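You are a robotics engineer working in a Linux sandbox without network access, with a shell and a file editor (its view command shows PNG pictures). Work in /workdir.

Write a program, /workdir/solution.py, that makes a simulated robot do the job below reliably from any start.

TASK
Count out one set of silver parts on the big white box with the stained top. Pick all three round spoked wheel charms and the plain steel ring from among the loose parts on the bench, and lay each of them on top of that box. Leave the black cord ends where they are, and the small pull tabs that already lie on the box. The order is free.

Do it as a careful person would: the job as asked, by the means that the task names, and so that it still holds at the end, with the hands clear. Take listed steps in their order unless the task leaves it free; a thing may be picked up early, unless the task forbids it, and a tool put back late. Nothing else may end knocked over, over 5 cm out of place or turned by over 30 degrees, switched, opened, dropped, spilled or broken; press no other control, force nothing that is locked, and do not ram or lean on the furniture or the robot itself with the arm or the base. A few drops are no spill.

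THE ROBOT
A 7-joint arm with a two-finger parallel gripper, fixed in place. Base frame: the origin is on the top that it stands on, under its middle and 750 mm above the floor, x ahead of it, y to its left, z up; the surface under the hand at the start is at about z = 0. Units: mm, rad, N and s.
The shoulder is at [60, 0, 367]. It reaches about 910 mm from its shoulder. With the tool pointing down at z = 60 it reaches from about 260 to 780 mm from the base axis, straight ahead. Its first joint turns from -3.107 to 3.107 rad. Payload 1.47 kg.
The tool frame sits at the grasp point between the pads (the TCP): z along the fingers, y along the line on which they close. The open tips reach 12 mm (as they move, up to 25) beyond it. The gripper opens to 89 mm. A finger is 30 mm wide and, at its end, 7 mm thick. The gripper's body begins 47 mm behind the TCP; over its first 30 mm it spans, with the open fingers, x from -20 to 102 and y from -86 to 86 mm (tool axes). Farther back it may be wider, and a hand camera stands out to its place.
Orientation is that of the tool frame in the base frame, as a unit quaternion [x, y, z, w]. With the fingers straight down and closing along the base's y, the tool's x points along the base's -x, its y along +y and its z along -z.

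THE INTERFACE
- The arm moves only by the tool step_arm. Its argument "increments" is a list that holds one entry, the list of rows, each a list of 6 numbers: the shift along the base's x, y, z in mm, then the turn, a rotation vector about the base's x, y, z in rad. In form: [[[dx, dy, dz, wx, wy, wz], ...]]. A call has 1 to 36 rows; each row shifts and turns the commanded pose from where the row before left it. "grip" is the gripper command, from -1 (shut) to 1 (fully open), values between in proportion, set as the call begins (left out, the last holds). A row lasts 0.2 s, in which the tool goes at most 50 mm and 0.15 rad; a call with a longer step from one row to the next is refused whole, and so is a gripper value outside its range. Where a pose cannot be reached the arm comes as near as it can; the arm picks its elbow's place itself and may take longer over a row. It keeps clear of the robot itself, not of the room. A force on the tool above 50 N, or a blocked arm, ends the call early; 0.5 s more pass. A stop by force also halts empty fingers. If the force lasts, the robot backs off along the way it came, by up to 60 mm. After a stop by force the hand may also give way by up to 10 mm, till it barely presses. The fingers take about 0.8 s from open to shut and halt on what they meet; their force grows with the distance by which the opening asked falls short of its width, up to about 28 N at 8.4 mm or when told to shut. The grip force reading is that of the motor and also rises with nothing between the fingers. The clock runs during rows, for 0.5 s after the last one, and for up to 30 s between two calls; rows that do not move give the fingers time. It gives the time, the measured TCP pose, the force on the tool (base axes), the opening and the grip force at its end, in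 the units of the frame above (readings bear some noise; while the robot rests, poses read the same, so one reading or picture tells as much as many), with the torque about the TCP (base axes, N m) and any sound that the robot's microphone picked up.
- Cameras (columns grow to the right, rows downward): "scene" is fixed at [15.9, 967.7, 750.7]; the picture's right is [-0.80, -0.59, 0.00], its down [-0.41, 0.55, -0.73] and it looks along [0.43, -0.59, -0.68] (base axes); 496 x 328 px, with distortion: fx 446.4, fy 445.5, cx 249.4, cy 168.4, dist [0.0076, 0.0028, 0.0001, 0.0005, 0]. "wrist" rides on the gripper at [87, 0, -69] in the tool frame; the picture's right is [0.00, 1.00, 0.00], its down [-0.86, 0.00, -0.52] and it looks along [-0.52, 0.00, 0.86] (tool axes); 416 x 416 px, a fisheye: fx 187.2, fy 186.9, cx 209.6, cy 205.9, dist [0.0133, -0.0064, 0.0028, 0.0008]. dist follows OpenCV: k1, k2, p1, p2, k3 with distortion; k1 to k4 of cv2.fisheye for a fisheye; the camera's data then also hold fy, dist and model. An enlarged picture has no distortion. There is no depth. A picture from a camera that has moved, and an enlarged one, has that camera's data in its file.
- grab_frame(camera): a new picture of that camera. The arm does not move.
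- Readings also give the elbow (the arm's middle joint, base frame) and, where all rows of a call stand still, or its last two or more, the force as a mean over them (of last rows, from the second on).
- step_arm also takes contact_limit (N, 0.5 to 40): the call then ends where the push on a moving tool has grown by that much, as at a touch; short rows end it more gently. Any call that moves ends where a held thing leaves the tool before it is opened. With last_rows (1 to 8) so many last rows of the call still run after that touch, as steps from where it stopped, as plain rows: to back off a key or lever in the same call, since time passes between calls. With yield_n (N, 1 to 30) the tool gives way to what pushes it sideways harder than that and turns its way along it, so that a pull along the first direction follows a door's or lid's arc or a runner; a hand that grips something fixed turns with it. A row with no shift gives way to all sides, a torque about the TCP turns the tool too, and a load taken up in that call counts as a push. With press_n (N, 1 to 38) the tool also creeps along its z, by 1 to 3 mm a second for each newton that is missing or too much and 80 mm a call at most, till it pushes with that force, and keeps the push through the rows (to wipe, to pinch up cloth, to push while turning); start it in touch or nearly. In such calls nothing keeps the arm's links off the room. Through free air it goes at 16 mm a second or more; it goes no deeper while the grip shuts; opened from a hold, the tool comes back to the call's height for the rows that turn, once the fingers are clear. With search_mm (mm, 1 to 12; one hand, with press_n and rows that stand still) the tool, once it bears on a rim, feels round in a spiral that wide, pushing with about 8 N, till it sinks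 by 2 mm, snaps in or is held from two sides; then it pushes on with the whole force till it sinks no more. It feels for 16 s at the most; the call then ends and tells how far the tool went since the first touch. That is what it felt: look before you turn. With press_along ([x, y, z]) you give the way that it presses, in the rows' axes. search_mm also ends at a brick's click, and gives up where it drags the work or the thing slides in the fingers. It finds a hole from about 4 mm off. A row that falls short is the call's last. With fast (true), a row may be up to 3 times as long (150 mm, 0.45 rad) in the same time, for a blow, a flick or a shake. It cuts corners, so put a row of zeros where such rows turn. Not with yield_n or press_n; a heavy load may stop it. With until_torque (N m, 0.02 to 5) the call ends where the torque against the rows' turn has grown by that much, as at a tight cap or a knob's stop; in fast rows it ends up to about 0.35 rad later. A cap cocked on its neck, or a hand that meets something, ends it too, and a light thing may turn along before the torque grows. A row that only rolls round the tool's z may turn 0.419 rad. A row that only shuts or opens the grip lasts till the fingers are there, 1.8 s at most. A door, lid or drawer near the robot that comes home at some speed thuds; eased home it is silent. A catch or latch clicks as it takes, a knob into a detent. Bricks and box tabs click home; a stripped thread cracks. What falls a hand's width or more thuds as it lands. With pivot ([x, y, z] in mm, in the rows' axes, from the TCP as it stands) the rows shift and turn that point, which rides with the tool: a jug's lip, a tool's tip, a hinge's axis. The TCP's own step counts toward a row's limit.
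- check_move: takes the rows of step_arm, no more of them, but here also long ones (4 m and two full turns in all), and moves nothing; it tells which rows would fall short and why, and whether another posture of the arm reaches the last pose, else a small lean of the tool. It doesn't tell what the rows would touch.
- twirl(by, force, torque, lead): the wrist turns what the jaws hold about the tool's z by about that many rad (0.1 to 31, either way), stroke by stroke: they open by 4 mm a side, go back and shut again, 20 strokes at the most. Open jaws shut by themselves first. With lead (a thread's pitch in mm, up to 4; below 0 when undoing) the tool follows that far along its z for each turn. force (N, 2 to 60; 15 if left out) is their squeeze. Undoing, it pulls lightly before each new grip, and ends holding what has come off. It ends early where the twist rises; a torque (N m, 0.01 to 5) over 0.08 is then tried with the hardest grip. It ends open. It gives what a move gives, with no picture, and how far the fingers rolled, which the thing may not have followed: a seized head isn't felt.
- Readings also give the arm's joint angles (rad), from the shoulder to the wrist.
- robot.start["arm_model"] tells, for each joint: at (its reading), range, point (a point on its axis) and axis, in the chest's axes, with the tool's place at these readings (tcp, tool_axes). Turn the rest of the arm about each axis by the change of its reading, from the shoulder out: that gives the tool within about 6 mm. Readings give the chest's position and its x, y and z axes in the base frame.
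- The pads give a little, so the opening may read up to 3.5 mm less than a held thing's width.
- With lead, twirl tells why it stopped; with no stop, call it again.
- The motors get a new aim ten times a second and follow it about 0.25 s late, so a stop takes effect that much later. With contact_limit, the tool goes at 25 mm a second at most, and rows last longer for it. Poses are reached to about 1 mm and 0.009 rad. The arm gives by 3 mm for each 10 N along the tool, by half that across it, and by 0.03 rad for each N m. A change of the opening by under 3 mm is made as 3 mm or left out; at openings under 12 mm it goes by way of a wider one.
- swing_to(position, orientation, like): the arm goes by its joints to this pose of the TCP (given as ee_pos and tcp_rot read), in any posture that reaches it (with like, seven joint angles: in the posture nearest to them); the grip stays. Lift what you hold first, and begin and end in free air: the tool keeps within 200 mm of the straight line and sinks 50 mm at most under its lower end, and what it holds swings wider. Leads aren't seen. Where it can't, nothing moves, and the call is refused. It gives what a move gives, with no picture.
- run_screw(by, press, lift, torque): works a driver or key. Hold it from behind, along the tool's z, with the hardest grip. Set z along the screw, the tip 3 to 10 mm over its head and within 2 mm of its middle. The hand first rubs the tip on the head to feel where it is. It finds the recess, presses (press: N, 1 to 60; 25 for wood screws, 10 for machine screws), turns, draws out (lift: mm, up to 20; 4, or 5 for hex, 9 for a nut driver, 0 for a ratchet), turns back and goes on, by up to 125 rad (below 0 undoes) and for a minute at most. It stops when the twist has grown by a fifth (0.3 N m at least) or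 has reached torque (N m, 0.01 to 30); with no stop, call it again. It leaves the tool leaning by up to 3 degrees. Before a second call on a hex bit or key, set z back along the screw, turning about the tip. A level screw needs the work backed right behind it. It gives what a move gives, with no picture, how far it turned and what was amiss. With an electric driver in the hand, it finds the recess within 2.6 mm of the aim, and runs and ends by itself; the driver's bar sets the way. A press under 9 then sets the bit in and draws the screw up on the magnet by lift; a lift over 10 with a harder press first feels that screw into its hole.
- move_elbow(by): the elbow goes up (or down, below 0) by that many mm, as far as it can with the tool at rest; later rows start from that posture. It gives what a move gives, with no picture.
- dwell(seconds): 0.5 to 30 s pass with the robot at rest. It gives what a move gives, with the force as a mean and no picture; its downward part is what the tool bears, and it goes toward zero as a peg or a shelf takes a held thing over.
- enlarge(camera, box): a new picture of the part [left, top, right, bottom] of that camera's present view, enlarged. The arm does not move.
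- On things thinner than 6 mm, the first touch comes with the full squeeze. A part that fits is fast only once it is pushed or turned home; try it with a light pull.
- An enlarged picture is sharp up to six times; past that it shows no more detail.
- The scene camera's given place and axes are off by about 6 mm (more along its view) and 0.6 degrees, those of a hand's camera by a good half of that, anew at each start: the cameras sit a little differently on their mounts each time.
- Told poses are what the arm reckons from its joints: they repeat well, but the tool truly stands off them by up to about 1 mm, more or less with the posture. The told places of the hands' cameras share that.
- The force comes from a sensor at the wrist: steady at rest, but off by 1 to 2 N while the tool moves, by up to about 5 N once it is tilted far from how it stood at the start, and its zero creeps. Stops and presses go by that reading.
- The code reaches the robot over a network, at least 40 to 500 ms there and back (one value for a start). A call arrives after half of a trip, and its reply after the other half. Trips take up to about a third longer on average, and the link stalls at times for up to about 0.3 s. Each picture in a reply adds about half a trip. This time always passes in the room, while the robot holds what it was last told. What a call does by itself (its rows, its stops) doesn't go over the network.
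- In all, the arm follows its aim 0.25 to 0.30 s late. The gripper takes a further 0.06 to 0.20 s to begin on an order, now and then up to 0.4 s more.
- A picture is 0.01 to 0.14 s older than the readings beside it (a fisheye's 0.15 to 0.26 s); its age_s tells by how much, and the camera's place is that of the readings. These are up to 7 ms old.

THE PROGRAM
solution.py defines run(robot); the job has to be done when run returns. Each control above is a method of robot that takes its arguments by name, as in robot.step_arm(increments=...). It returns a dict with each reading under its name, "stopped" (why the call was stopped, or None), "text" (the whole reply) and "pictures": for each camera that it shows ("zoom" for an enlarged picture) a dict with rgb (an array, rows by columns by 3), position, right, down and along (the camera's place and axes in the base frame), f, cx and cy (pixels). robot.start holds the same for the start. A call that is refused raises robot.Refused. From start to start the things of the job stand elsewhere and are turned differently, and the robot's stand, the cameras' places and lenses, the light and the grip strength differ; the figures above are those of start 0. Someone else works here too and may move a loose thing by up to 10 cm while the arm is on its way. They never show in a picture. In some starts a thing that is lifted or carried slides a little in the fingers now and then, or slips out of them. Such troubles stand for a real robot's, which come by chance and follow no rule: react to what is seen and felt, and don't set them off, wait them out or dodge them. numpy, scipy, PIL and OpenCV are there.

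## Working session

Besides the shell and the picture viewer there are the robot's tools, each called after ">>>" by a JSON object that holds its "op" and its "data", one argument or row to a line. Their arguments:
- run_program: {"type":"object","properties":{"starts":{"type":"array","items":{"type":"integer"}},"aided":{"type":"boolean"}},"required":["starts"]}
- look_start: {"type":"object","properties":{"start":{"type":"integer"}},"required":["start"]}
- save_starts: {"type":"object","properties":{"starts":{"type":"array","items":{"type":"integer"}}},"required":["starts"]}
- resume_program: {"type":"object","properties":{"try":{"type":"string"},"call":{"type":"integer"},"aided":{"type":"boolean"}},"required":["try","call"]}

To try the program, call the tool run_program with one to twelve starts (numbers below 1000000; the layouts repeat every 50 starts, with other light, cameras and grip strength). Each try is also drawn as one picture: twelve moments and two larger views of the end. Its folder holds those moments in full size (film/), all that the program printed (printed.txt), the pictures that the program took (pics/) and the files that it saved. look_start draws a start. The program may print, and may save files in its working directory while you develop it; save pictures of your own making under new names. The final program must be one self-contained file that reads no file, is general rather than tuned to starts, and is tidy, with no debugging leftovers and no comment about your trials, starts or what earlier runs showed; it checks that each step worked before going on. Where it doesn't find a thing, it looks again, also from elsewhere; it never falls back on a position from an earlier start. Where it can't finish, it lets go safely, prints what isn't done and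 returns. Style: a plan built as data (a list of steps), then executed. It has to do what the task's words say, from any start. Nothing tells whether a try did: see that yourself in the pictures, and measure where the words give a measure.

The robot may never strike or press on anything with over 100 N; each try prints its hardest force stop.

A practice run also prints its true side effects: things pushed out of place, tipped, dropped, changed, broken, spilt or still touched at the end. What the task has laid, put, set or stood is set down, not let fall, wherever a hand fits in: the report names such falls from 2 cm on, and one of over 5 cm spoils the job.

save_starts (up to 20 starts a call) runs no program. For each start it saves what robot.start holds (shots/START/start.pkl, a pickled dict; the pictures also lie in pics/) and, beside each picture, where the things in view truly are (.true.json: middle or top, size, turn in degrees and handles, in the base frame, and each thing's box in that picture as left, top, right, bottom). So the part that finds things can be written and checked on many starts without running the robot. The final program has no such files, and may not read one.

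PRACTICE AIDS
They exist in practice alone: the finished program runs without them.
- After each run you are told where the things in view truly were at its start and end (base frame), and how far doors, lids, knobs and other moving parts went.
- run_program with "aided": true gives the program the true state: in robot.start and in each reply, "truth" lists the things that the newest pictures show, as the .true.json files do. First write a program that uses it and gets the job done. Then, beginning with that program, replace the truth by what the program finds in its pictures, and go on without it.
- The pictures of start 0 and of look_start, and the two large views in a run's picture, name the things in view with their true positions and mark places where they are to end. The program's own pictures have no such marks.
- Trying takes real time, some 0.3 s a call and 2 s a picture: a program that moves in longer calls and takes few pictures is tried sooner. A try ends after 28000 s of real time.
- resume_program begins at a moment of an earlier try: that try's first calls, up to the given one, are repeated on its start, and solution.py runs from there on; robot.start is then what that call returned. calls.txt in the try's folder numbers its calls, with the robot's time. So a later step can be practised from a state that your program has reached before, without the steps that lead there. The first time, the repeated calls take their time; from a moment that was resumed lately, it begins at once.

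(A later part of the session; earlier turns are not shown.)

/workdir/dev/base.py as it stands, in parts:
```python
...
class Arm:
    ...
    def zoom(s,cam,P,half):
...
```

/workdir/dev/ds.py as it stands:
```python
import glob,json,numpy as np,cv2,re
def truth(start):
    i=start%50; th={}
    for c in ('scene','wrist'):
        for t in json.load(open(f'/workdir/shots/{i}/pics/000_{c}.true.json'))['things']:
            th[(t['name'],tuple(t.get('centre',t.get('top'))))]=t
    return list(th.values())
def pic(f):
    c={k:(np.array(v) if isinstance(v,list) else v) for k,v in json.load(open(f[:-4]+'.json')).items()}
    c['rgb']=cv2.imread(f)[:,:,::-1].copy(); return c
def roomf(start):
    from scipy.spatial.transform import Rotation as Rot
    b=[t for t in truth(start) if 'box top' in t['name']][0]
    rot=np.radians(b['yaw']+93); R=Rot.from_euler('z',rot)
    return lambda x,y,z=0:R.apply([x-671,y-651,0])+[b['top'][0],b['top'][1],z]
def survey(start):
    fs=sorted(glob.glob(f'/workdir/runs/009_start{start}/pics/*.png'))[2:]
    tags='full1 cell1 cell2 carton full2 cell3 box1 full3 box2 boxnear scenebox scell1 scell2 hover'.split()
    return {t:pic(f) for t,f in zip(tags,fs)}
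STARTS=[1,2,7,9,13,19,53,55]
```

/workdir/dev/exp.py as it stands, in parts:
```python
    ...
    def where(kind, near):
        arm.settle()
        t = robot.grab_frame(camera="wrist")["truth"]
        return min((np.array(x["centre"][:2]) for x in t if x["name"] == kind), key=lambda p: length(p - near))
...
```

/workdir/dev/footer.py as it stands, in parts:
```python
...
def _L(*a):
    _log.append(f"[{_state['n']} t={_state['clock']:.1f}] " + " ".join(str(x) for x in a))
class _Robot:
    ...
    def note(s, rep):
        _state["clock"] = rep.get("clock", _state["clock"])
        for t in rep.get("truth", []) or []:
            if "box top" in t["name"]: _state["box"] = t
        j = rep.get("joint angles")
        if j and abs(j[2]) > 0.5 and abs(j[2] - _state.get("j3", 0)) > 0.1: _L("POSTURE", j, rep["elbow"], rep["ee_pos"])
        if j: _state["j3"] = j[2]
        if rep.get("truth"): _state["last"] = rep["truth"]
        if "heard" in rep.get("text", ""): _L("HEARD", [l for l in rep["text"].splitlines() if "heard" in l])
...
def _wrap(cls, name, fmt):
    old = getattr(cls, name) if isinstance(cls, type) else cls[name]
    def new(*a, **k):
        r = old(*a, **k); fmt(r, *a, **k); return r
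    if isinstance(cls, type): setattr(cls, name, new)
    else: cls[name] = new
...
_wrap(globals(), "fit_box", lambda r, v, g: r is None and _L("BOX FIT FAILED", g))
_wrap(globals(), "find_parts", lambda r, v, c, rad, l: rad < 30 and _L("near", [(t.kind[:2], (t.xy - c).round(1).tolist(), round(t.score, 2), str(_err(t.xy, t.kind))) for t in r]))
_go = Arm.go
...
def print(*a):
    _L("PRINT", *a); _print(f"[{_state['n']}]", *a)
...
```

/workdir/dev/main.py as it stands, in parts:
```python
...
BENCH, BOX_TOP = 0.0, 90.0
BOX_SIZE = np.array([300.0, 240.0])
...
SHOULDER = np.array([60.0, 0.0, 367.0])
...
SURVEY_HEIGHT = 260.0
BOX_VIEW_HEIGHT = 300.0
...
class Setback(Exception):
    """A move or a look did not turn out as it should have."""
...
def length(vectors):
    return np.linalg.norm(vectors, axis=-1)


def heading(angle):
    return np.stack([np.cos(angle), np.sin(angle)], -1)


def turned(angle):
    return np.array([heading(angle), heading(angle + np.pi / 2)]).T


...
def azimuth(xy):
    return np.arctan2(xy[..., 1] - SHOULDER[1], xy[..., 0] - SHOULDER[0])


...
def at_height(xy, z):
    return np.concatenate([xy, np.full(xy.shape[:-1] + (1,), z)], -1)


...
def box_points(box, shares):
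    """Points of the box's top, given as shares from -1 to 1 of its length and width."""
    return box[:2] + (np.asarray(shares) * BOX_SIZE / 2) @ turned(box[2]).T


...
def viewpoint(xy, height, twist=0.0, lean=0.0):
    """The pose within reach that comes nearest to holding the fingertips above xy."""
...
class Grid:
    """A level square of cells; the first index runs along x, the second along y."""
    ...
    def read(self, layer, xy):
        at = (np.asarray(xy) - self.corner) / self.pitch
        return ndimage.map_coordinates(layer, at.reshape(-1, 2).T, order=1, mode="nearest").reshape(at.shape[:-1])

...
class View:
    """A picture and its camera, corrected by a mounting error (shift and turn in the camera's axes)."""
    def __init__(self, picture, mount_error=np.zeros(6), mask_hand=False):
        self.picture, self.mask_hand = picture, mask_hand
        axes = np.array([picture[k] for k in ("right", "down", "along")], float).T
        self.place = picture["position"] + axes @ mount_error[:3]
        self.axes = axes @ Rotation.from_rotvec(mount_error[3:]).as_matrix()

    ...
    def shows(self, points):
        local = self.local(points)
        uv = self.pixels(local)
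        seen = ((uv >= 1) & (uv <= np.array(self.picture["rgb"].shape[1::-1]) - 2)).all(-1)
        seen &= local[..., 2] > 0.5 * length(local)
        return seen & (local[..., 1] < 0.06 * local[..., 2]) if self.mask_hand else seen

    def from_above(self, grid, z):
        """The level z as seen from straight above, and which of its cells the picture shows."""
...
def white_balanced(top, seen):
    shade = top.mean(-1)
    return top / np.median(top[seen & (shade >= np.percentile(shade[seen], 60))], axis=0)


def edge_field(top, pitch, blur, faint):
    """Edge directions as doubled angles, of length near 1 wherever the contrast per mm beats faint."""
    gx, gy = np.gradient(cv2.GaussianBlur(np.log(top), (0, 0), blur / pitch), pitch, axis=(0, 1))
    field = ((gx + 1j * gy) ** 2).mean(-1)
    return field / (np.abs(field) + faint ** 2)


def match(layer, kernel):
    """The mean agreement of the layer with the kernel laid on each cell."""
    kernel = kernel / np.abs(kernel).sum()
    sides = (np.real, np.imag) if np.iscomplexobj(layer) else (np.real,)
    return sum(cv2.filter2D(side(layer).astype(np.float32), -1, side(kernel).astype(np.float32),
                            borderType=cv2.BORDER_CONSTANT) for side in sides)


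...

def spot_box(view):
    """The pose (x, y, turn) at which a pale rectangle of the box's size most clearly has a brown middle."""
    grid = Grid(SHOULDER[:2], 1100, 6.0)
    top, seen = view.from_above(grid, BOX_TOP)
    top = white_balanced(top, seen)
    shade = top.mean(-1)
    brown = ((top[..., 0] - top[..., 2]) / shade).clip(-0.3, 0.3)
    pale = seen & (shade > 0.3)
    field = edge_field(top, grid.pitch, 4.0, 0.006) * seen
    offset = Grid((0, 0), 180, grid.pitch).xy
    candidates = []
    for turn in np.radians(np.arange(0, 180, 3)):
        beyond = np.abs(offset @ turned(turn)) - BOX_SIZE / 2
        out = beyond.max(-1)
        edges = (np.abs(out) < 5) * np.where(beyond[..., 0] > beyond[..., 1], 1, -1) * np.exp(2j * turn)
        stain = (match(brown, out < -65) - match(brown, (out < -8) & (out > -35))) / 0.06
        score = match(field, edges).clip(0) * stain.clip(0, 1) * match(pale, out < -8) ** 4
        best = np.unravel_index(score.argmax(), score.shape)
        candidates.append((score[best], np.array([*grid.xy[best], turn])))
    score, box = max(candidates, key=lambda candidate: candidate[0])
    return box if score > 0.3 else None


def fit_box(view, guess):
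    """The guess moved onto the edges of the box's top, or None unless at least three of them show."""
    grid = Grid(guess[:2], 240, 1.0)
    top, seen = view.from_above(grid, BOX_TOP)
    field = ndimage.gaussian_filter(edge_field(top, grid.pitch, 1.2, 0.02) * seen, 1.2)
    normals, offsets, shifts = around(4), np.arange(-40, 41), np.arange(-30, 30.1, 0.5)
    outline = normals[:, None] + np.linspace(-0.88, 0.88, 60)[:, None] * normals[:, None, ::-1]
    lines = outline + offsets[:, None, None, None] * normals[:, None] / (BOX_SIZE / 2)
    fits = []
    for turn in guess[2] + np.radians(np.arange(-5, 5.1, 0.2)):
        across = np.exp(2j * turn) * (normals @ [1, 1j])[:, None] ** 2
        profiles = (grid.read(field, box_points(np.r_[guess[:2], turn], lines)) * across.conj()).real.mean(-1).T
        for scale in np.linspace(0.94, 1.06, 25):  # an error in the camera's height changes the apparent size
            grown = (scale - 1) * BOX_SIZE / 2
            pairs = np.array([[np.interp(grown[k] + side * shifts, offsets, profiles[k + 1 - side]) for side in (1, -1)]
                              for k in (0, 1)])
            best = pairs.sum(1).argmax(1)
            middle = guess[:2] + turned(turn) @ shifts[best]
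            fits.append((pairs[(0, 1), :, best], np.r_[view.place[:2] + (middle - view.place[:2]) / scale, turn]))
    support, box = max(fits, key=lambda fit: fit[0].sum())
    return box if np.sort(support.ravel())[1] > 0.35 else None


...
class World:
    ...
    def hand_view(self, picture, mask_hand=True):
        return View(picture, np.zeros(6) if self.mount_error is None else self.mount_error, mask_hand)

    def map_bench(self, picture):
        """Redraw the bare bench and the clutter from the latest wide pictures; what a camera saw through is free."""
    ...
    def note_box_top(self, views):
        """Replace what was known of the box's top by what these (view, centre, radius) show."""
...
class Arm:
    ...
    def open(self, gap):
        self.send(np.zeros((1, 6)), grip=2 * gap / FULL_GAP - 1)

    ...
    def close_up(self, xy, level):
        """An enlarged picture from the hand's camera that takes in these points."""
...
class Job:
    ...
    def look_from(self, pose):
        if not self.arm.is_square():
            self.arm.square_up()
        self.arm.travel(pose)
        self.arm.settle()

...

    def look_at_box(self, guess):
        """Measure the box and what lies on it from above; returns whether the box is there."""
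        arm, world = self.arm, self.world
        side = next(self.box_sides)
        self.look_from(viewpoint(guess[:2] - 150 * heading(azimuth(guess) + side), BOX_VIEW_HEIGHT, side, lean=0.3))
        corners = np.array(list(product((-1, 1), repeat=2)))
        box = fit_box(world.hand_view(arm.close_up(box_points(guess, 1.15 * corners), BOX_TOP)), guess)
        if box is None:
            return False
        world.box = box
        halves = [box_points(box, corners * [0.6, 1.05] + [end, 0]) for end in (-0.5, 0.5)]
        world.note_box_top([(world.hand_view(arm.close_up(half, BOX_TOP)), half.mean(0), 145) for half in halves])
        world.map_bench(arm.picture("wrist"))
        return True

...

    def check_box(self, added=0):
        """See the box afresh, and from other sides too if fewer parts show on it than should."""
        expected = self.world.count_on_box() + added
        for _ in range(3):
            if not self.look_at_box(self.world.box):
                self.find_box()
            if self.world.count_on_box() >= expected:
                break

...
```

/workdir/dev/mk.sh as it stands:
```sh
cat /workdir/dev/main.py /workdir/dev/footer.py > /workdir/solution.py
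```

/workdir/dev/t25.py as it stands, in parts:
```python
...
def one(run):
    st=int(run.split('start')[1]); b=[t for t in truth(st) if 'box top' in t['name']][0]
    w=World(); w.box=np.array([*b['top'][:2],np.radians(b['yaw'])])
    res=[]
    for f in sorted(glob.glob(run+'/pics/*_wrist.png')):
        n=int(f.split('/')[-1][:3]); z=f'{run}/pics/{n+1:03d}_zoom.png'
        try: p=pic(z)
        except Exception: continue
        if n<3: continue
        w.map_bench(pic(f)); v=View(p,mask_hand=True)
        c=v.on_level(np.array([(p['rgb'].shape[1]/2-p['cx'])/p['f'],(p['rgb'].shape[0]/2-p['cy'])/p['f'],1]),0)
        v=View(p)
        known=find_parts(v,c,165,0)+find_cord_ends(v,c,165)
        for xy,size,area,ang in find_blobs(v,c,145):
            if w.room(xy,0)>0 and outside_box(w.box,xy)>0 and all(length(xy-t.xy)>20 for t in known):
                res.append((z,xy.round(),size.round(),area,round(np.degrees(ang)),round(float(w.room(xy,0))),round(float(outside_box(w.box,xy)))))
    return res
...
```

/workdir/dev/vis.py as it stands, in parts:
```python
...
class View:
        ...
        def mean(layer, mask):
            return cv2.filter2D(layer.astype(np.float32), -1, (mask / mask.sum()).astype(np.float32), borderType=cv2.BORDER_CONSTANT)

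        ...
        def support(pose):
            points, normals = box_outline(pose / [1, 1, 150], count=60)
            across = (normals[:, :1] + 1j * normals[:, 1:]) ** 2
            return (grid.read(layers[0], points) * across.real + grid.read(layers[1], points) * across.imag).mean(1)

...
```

View /workdir/runs/023_start16/film.png

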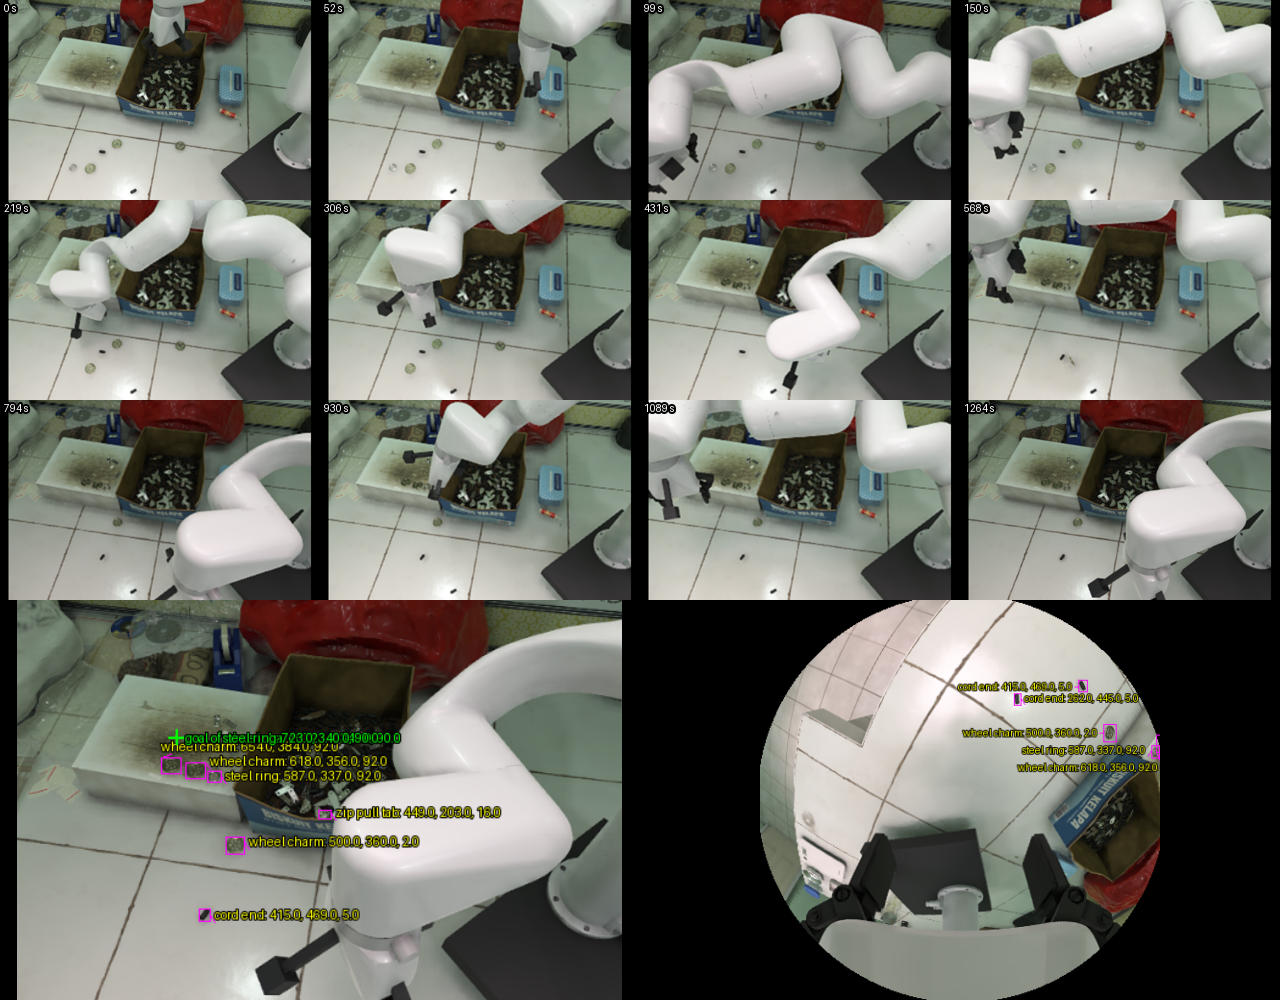

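```bash
cd /workdir; cat > dev/t26.py <<'E'
import sys,glob,re,json,time; sys.path.insert(0,'dev')
from main import *
from ds import pic,truth,roomf
def spot(view, centre, half):
    grid = Grid(centre, half, 6.0)
    top, seen = view.from_above(grid, BOX_TOP)
    top = white_balanced(top, seen)
    shade = top.mean(-1)
    brown = ((top[..., 0] - top[..., 2]) / shade).clip(-0.3, 0.3)
    pale = seen & (shade > 0.3)
    field = edge_field(top, grid.pitch, 4.0, 0.006) * seen
    offset = Grid((0, 0), 180, grid.pitch).xy
    candidates = []
    for turn in np.radians(np.arange(0, 180, 3)):
        beyond = np.abs(offset @ turned(turn)) - BOX_SIZE / 2
        out = beyond.max(-1)
        edges = (np.abs(out) < 5) * np.where(beyond[..., 0] > beyond[..., 1], 1, -1) * np.exp(2j * turn)
        stain = (match(brown, out < -65) - match(brown, (out < -8) & (out > -35))) / 0.06
        score = match(field, edges).clip(0) * stain.clip(0, 1) * match(pale, out < -8) ** 4
        best = np.unravel_index(score.argmax(), score.shape)
        candidates.append((score[best], np.array([*grid.xy[best], turn])))
    return candidates
for run in sorted(glob.glob('runs/02[23]_*')):
    st=int(run.split('start')[1]); b=[t for t in truth(st) if 'box top' in t['name']][0]
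    tb=np.array([*b['top'][:2],np.radians(b['yaw'])%np.pi])
    for f in sorted(glob.glob(run+'/pics/*_wrist.png'))+sorted(glob.glob(run+'/pics/*_scene.png')):
        p=pic(f)
        if 'wrist' in f and not (385<p['position'][2]<425 and length(p['position'][:2]-tb[:2])<200): continue
        t=time.time(); c=spot(View(p,mask_hand='wrist' in f),tb[:2]+[30,-20],450)
        s,box=max(c,key=lambda c:c[0])
        other=max(x[0] for x in c if abs((x[1][2]-box[2]+np.pi/2)%np.pi-np.pi/2)>0.5)
        print(f[5:],round(s,2),round(other,2),(box-tb).round(2),round(time.time()-t,2))
E
python dev/t26.py
```

```text
022_start13/pics/010_wrist.png 0.76 0.6 [ 0. -2. -0.] 0.51
022_start13/pics/065_wrist.png 0.79 0.53 [ 6. -2. -0.] 0.51
022_start13/pics/115_wrist.png 0.74 0.59 [ 0. -2. -0.] 0.49
022_start13/pics/145_wrist.png 0.75 0.63 [ 0. -2. -0.] 0.49
022_start13/pics/173_wrist.png 0.8 0.54 [ 0. -2. -0.] 0.5
022_start13/pics/201_wrist.png 0.74 0.58 [ 0. -2. -0.] 0.5
022_start13/pics/000_scene.png 0.9 0.38 [-6.  4. -0.] 0.49
022_start13/pics/003_scene.png 0.9 0.38 [-6.  4. -0.] 0.48
022_start16/pics/011_wrist.png 0.74 0.59 [-6.  4. -0.] 0.51
022_start16/pics/082_wrist.png 0.78 0.55 [ 0.  4. -0.] 0.53
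022_start16/pics/113_wrist.png 0.73 0.61 [-6.  4. -0.] 0.49
022_start16/pics/142_wrist.png 0.74 0.6 [-6.  4. -0.] 0.54
022_start16/pics/171_wrist.png 0.79 0.54 [ 0.  4. -0.] 0.54
022_start16/pics/261_wrist.png 0.73 0.61 [-6.  4. -0.] 0.53
022_start16/pics/000_scene.png 0.86 0.59 [18. -8. -0.] 0.47
022_start16/pics/004_scene.png 0.86 0.59 [18. -8. -0.] 0.49
022_start17/pics/010_wrist.png 0.77 0.56 [ 6. 10.  0.] 0.5
022_start17/pics/069_wrist.png 0.72 0.46 [ 6. 10.  0.] 0.51
022_start17/pics/097_wrist.png 0.73 0.58 [ 0. 10.  0.] 0.52
022_start17/pics/128_wrist.png 0.77 0.56 [ 0. 10.  0.] 0.5
022_start17/pics/198_wrist.png 0.71 0.47 [ 6. 10.  0.] 0.5
022_start17/pics/225_wrist.png 0.73 0.57 [ 0. 10.  0.] 0.51
022_start17/pics/250_wrist.png 0.77 0.55 [ 0. 10.  0.] 0.51
022_start17/pics/277_wrist.png 0.71 0.46 [ 6. 10.  0.] 0.52
022_start17/pics/308_wrist.png 0.72 0.58 [ 0. 10.  0.] 0.49
022_start17/pics/000_scene.png 0.84 0.59 [ 6. -8.  0.] 0.49
022_start17/pics/003_scene.png 0.84 0.6 [ 6. -8.  0.] 0.48
022_start19/pics/008_wrist.png 0.79 0.49 [-6. 10.  0.] 0.5
022_start19/pics/063_wrist.png 0.72 0.46 [ 0. 10.  0.] 0.5
022_start19/pics/114_wrist.png 0.73 0.51 [-6.   10.    0.05] 0.5
022_start19/pics/143_wrist.png 0.79 0.52 [-6. 10.  0.] 0.5
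022_start19/pics/171_wrist.png 0.72 0.46 [ 0. 10.  0.] 0.51
022_start19/pics/199_wrist.png 0.73 0.51 [-6. 10.  0.] 0.49
022_start19/pics/000_scene.png 0.72 0.56 [-12.  -2.   0.] 0.49
022_start19/pics/001_scene.png 0.72 0.57 [-12.  -2.   0.] 0.48
023_start16/pics/281_wrist.png 0.74 0.6 [ 0.  4. -0.] 0.52
023_start16/pics/343_wrist.png 0.79 0.59 [ 0.  4. -0.] 0.51
023_start16/pics/367_wrist.png 0.72 0.61 [-6.  4. -0.] 0.5
023_start16/pics/447_wrist.png 0.76 0.59 [-6. -2. -0.] 0.51
023_start16/pics/474_wrist.png 0.79 0.59 [ 0.  4. -0.] 0.5
023_start16/pics/551_wrist.png 0.7 0.61 [-6. -2. -0.] 0.5
023_start16/pics/275_scene.png 0.5 0.44 [-24.    -8.     1.62] 0.48
```

```bash
cd /workdir; cat > dev/t27.py <<'E'
import sys,glob,re,json,time; sys.path.insert(0,'dev')
import main
src=open('dev/main.py').read().replace("    return box if np.sort(support.ravel())[1] > 0.35 else None","    return box, np.sort(support.ravel())")
exec(src)
exec(open('dev/t26.py').read().split('for run in')[0].split("import pic,truth,roomf")[1])
from ds import pic,truth,roomf
np.set_printoptions(precision=2,suppress=True)
for run in sorted(glob.glob('runs/022_*')):
    st=int(run.split('start')[1]); b=[t for t in truth(st) if 'box top' in t['name']][0]
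    tb=np.array([*b['top'][:2],np.radians(b['yaw'])%np.pi]); k=0
    for f in sorted(glob.glob(run+'/pics/*_wrist.png')):
        p=pic(f)
        if not (385<p['position'][2]<425 and length(p['position'][:2]-tb[:2])<200): continue
        k+=1
        if k>3: break
        n=int(f.split('/')[-1][:3]); zs=[z for z in sorted(glob.glob(run+'/pics/*_zoom.png')) if int(z.split('/')[-1][:3])<n][-3]
        c=spot(View(p,mask_hand=True),tb[:2],450)
        s,box=max(c,key=lambda c:c[0])
        s2,other=max([x for x in c if abs((x[1][2]-box[2]+np.pi/2)%np.pi-np.pi/2)>0.5],key=lambda c:c[0])
        v=View(pic(zs),mask_hand=True)
        a,sa=fit_box(v,box); o,so=fit_box(v,other)
        print(f[5:],a-tb,sa,'|',o-tb,so)
E
python dev/t27.py
```

```text
022_start13/pics/010_wrist.png [ 2.51 -1.33  0.  ] [0.48 0.72 0.89 0.9 ] | [-51.73  -8.88   1.58] [-0.07  0.76  0.78  0.9 ]
022_start13/pics/065_wrist.png [ 3.17 -2.24  0.  ] [0.52 0.71 0.9  0.91] | [-41.32   2.87   1.58] [-0.02  0.72  0.74  0.92]
022_start13/pics/115_wrist.png [ 2.04 -0.79  0.  ] [0.43 0.72 0.87 0.91] | [-52.03 -12.71   1.58] [-0.06  0.77  0.77  0.89]
022_start16/pics/011_wrist.png [-3.84  0.6   0.  ] [0.54 0.73 0.84 0.93] | [-47.17   0.54   1.58] [-0.03  0.71  0.77  0.9 ]
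022_start16/pics/082_wrist.png [-3.84  0.6   0.  ] [0.52 0.72 0.86 0.95] | [-48.11   6.43   1.58] [-0.02  0.7   0.75  0.92]
022_start16/pics/113_wrist.png [-3.84  0.6   0.  ] [0.47 0.72 0.9  0.9 ] | [-58.17 -11.31   1.58] [-0.07  0.79  0.8   0.91]
022_start17/pics/010_wrist.png [3.  8.2 0. ] [0.52 0.72 0.82 0.89] | [-32.3  -19.6   -1.57] [-0.02  0.61  0.73  0.91]
022_start17/pics/069_wrist.png [4.11 8.1  0.  ] [0.63 0.72 0.85 0.87] | [-36.06 -17.78   1.58] [-0.03  0.59  0.76  0.89]
022_start17/pics/097_wrist.png [1.17 8.98 0.  ] [0.36 0.7  0.87 0.9 ] | [-30.1  -20.27  -1.56] [-0.02  0.67  0.71  0.89]
022_start19/pics/008_wrist.png [-4.77  7.72  0.  ] [0.5  0.7  0.85 0.91] | [-41.54 -20.53  -1.56] [-0.01  0.65  0.74  0.92]
022_start19/pics/063_wrist.png [-2.96  7.91  0.01] [0.55 0.69 0.88 0.92] | [-41.62 -17.77  -1.56] [-0.03  0.53  0.78  0.92]
022_start19/pics/114_wrist.png [-6.23  6.61  0.  ] [0.43 0.68 0.88 0.89] | [-37.5  -23.55  -1.56] [-0.02  0.7   0.74  0.91]
```

```bash
cd /workdir; python - <<'E'
s=open('dev/main.py').read()
def rep(a,b,n=1):
    global s
    assert s.count(a)==n,(a,s.count(a))
    s=s.replace(a,b)
rep('''def spot_box(view):
    """The pose (x, y, turn) at which a pale rectangle of the box's size most clearly has a brown middle."""
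    grid = Grid(SHOULDER[:2], 1100, 6.0)
''','''def spot_box(view, centre, radius):
    """The pose (x, y, turn) at which a pale rectangle of the box's size most clearly has a brown middle, or None."""
    grid = Grid(centre, radius, 6.0)
''')
rep('''or None unless at least three of them show."""''','''or None unless all four of them show."""''')
rep('''    return box if np.sort(support.ravel())[1] > 0.35 else None''','''    return box if support.min() > 0.15 and support.mean() > 0.45 else None''')
a=s.index('    def look_at_box(self, guess):'); b=s.index('    def check_box')
s=s[:a]+'''    def look_at_box(self, xy):
        """Measure the box and what lies on it from above; returns whether the box is near that place."""
        arm, world = self.arm, self.world
        side = next(self.box_sides)
        self.look_from(viewpoint(xy - 150 * heading(azimuth(xy) + side), BOX_VIEW_HEIGHT, side, lean=0.3))
        picture = arm.picture("wrist")
        box = spot_box(world.hand_view(picture), xy, 450)
        corners = np.array(list(product((-1, 1), repeat=2)))
        if box is not None:
            box = fit_box(world.hand_view(arm.close_up(box_points(box, 1.15 * corners), BOX_TOP)), box)
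        if box is None:
            return False
        world.box = box
        halves = [box_points(box, corners * [0.6, 1.05] + [end, 0]) for end in (-0.5, 0.5)]
        world.note_box_top([(world.hand_view(arm.close_up(half, BOX_TOP)), half.mean(0), 145) for half in halves])
        world.map_bench(picture)
        return True

    def find_box(self):
        """Spot the box from afar and confirm it from above, moving the arm aside if it is not seen."""
        arm = self.arm
        for swing in (0.0, -0.6, 1.2):
            if swing:
                self.look_from(viewpoint(SHOULDER[:2] + 400 * heading(azimuth(arm.pose) + swing), SURVEY_HEIGHT))
            for camera, make_view in (("scene", View), ("wrist", self.world.hand_view)):
                guess = spot_box(make_view(arm.picture(camera)), SHOULDER[:2], 1100)
                if guess is not None and self.look_at_box(guess[:2]):
                    return
        raise Setback("the box is not to be seen")

'''+s[b:]
rep('''self.look_at_box(self.world.box)''','''self.look_at_box(self.world.box[:2])''')
open('dev/main.py','w').write(s)
f=open('dev/footer.py').read()
f=f.replace('''_wrap(globals(), "find_parts"''','''_wrap(globals(), "spot_box", lambda r, v, c, rad: (r is None or rad > 500) and _L("SPOT", r, rad))
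_wrap(globals(), "find_parts"''')
f=f.replace("abs(j[2]) > 0.5 and","abs(j[2]) > 1.2 and")
open('dev/footer.py','w').write(f)
E
cat dev/t22.py | head -50
```

```text
from main import *; from ds import *
import main
from multiprocessing import Pool
np.set_printoptions(precision=2,suppress=True,linewidth=150)
def job(run):
    s=int(run.split('start')[1]); b=[t for t in truth(s) if 'box top' in t['name']][0]
    box=np.array([*b['top'][:2],np.radians(b['yaw'])%np.pi]); rng=np.random.default_rng(s); res=[]
    for f in sorted(glob.glob(run+'/pics/*zoom.png')):
        v=View(pic(f),np.zeros(6),True)
        if v.place[2]>400 and v.shows(at_height(box_points(box,np.array([[1,1],[1,-1],[-1,1],[-1,-1]])*.95),90.)).all():
            for k in range(2):
                r=fit_box(v,box+rng.uniform(-1,1,3)*[20,20,.06]); res.append(None if r is None else (r-box)*[1,1,57])
        if len(res)>=10: break
    ok=np.array([r for r in res if r is not None])
    return f"{run} n={len(res)} fail={len(res)-len(ok)} mean {ok.mean(0)} sd {ok.std(0)}"
if __name__=='__main__':
    for r in Pool(2).map(job,sorted(glob.glob('../runs/01[29]_*'))): print(r)
```

```bash
cd /workdir/dev; cat > t28.py <<'E'
from ds import *
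import main
exec(open('main.py').read().replace("    return box if support.min() > 0.15 and support.mean() > 0.45 else None","    return box, np.sort(support.ravel())"))
from multiprocessing import Pool
np.set_printoptions(precision=2,suppress=True,linewidth=150)
def job(run):
    s=int(run.split('start')[1]); b=[t for t in truth(s) if 'box top' in t['name']][0]
    box=np.array([*b['top'][:2],np.radians(b['yaw'])%np.pi]); rng=np.random.default_rng(s); res=[]
    for f in sorted(glob.glob(run+'/pics/*zoom.png')):
        v=View(pic(f),np.zeros(6),True)
        if v.place[2]>400 and v.shows(at_height(box_points(box,np.array([[1,1],[1,-1],[-1,1],[-1,-1]])*.95),90.)).all():
            res.append(fit_box(v,box+rng.uniform(-1,1,3)*[10,10,.04])[1])
        if len(res)>=4: break
    return f"{run} n={len(res)} min {np.min(res,0) if res else None}"
if __name__=='__main__':
    for r in Pool(2).map(job,sorted(glob.glob('../runs/01[29]_*')+glob.glob('../runs/020_*'))): print(r)
E
time python t28.py
```

```text
../runs/012_start11 n=4 min [0.41 0.72 0.82 0.92]
../runs/012_start15 n=4 min [0.45 0.68 0.85 0.91]
../runs/012_start4 n=4 min [0.44 0.71 0.91 0.93]
../runs/012_start8 n=4 min [0.45 0.69 0.85 0.89]
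../runs/019_start0 n=4 min [0.45 0.69 0.87 0.91]
../runs/019_start10 n=4 min [0.34 0.71 0.84 0.92]
../runs/019_start12 n=4 min [0.38 0.69 0.85 0.88]
../runs/019_start3 n=4 min [0.38 0.71 0.82 0.89]
../runs/019_start5 n=4 min [0.39 0.7  0.81 0.89]
../runs/019_start6 n=4 min [0.42 0.71 0.82 0.9 ]
../runs/019_start7 n=4 min [0.44 0.71 0.88 0.91]
../runs/019_start9 n=4 min [0.44 0.68 0.88 0.92]
../runs/020_start11 n=4 min [0.41 0.73 0.87 0.93]
../runs/020_start13 n=1 min [0.46 0.72 0.89 0.92]
../runs/020_start14 n=4 min [0.43 0.71 0.82 0.92]
../runs/020_start16 n=4 min [0.47 0.66 0.86 0.92]
../runs/020_start17 n=4 min [0.37 0.67 0.85 0.87]
../runs/020_start18 n=4 min [0.4  0.65 0.87 0.89]
../runs/020_start3 n=4 min [0.39 0.65 0.82 0.89]
../runs/020_start9 n=4 min [0.45 0.68 0.88 0.92]
real	0m9.408s
user	0m16.161s
sys	0m0.800s
```

```bash
cd /workdir; sh dev/mk.sh; python -c "import solution"
```

```text
(no output)
```

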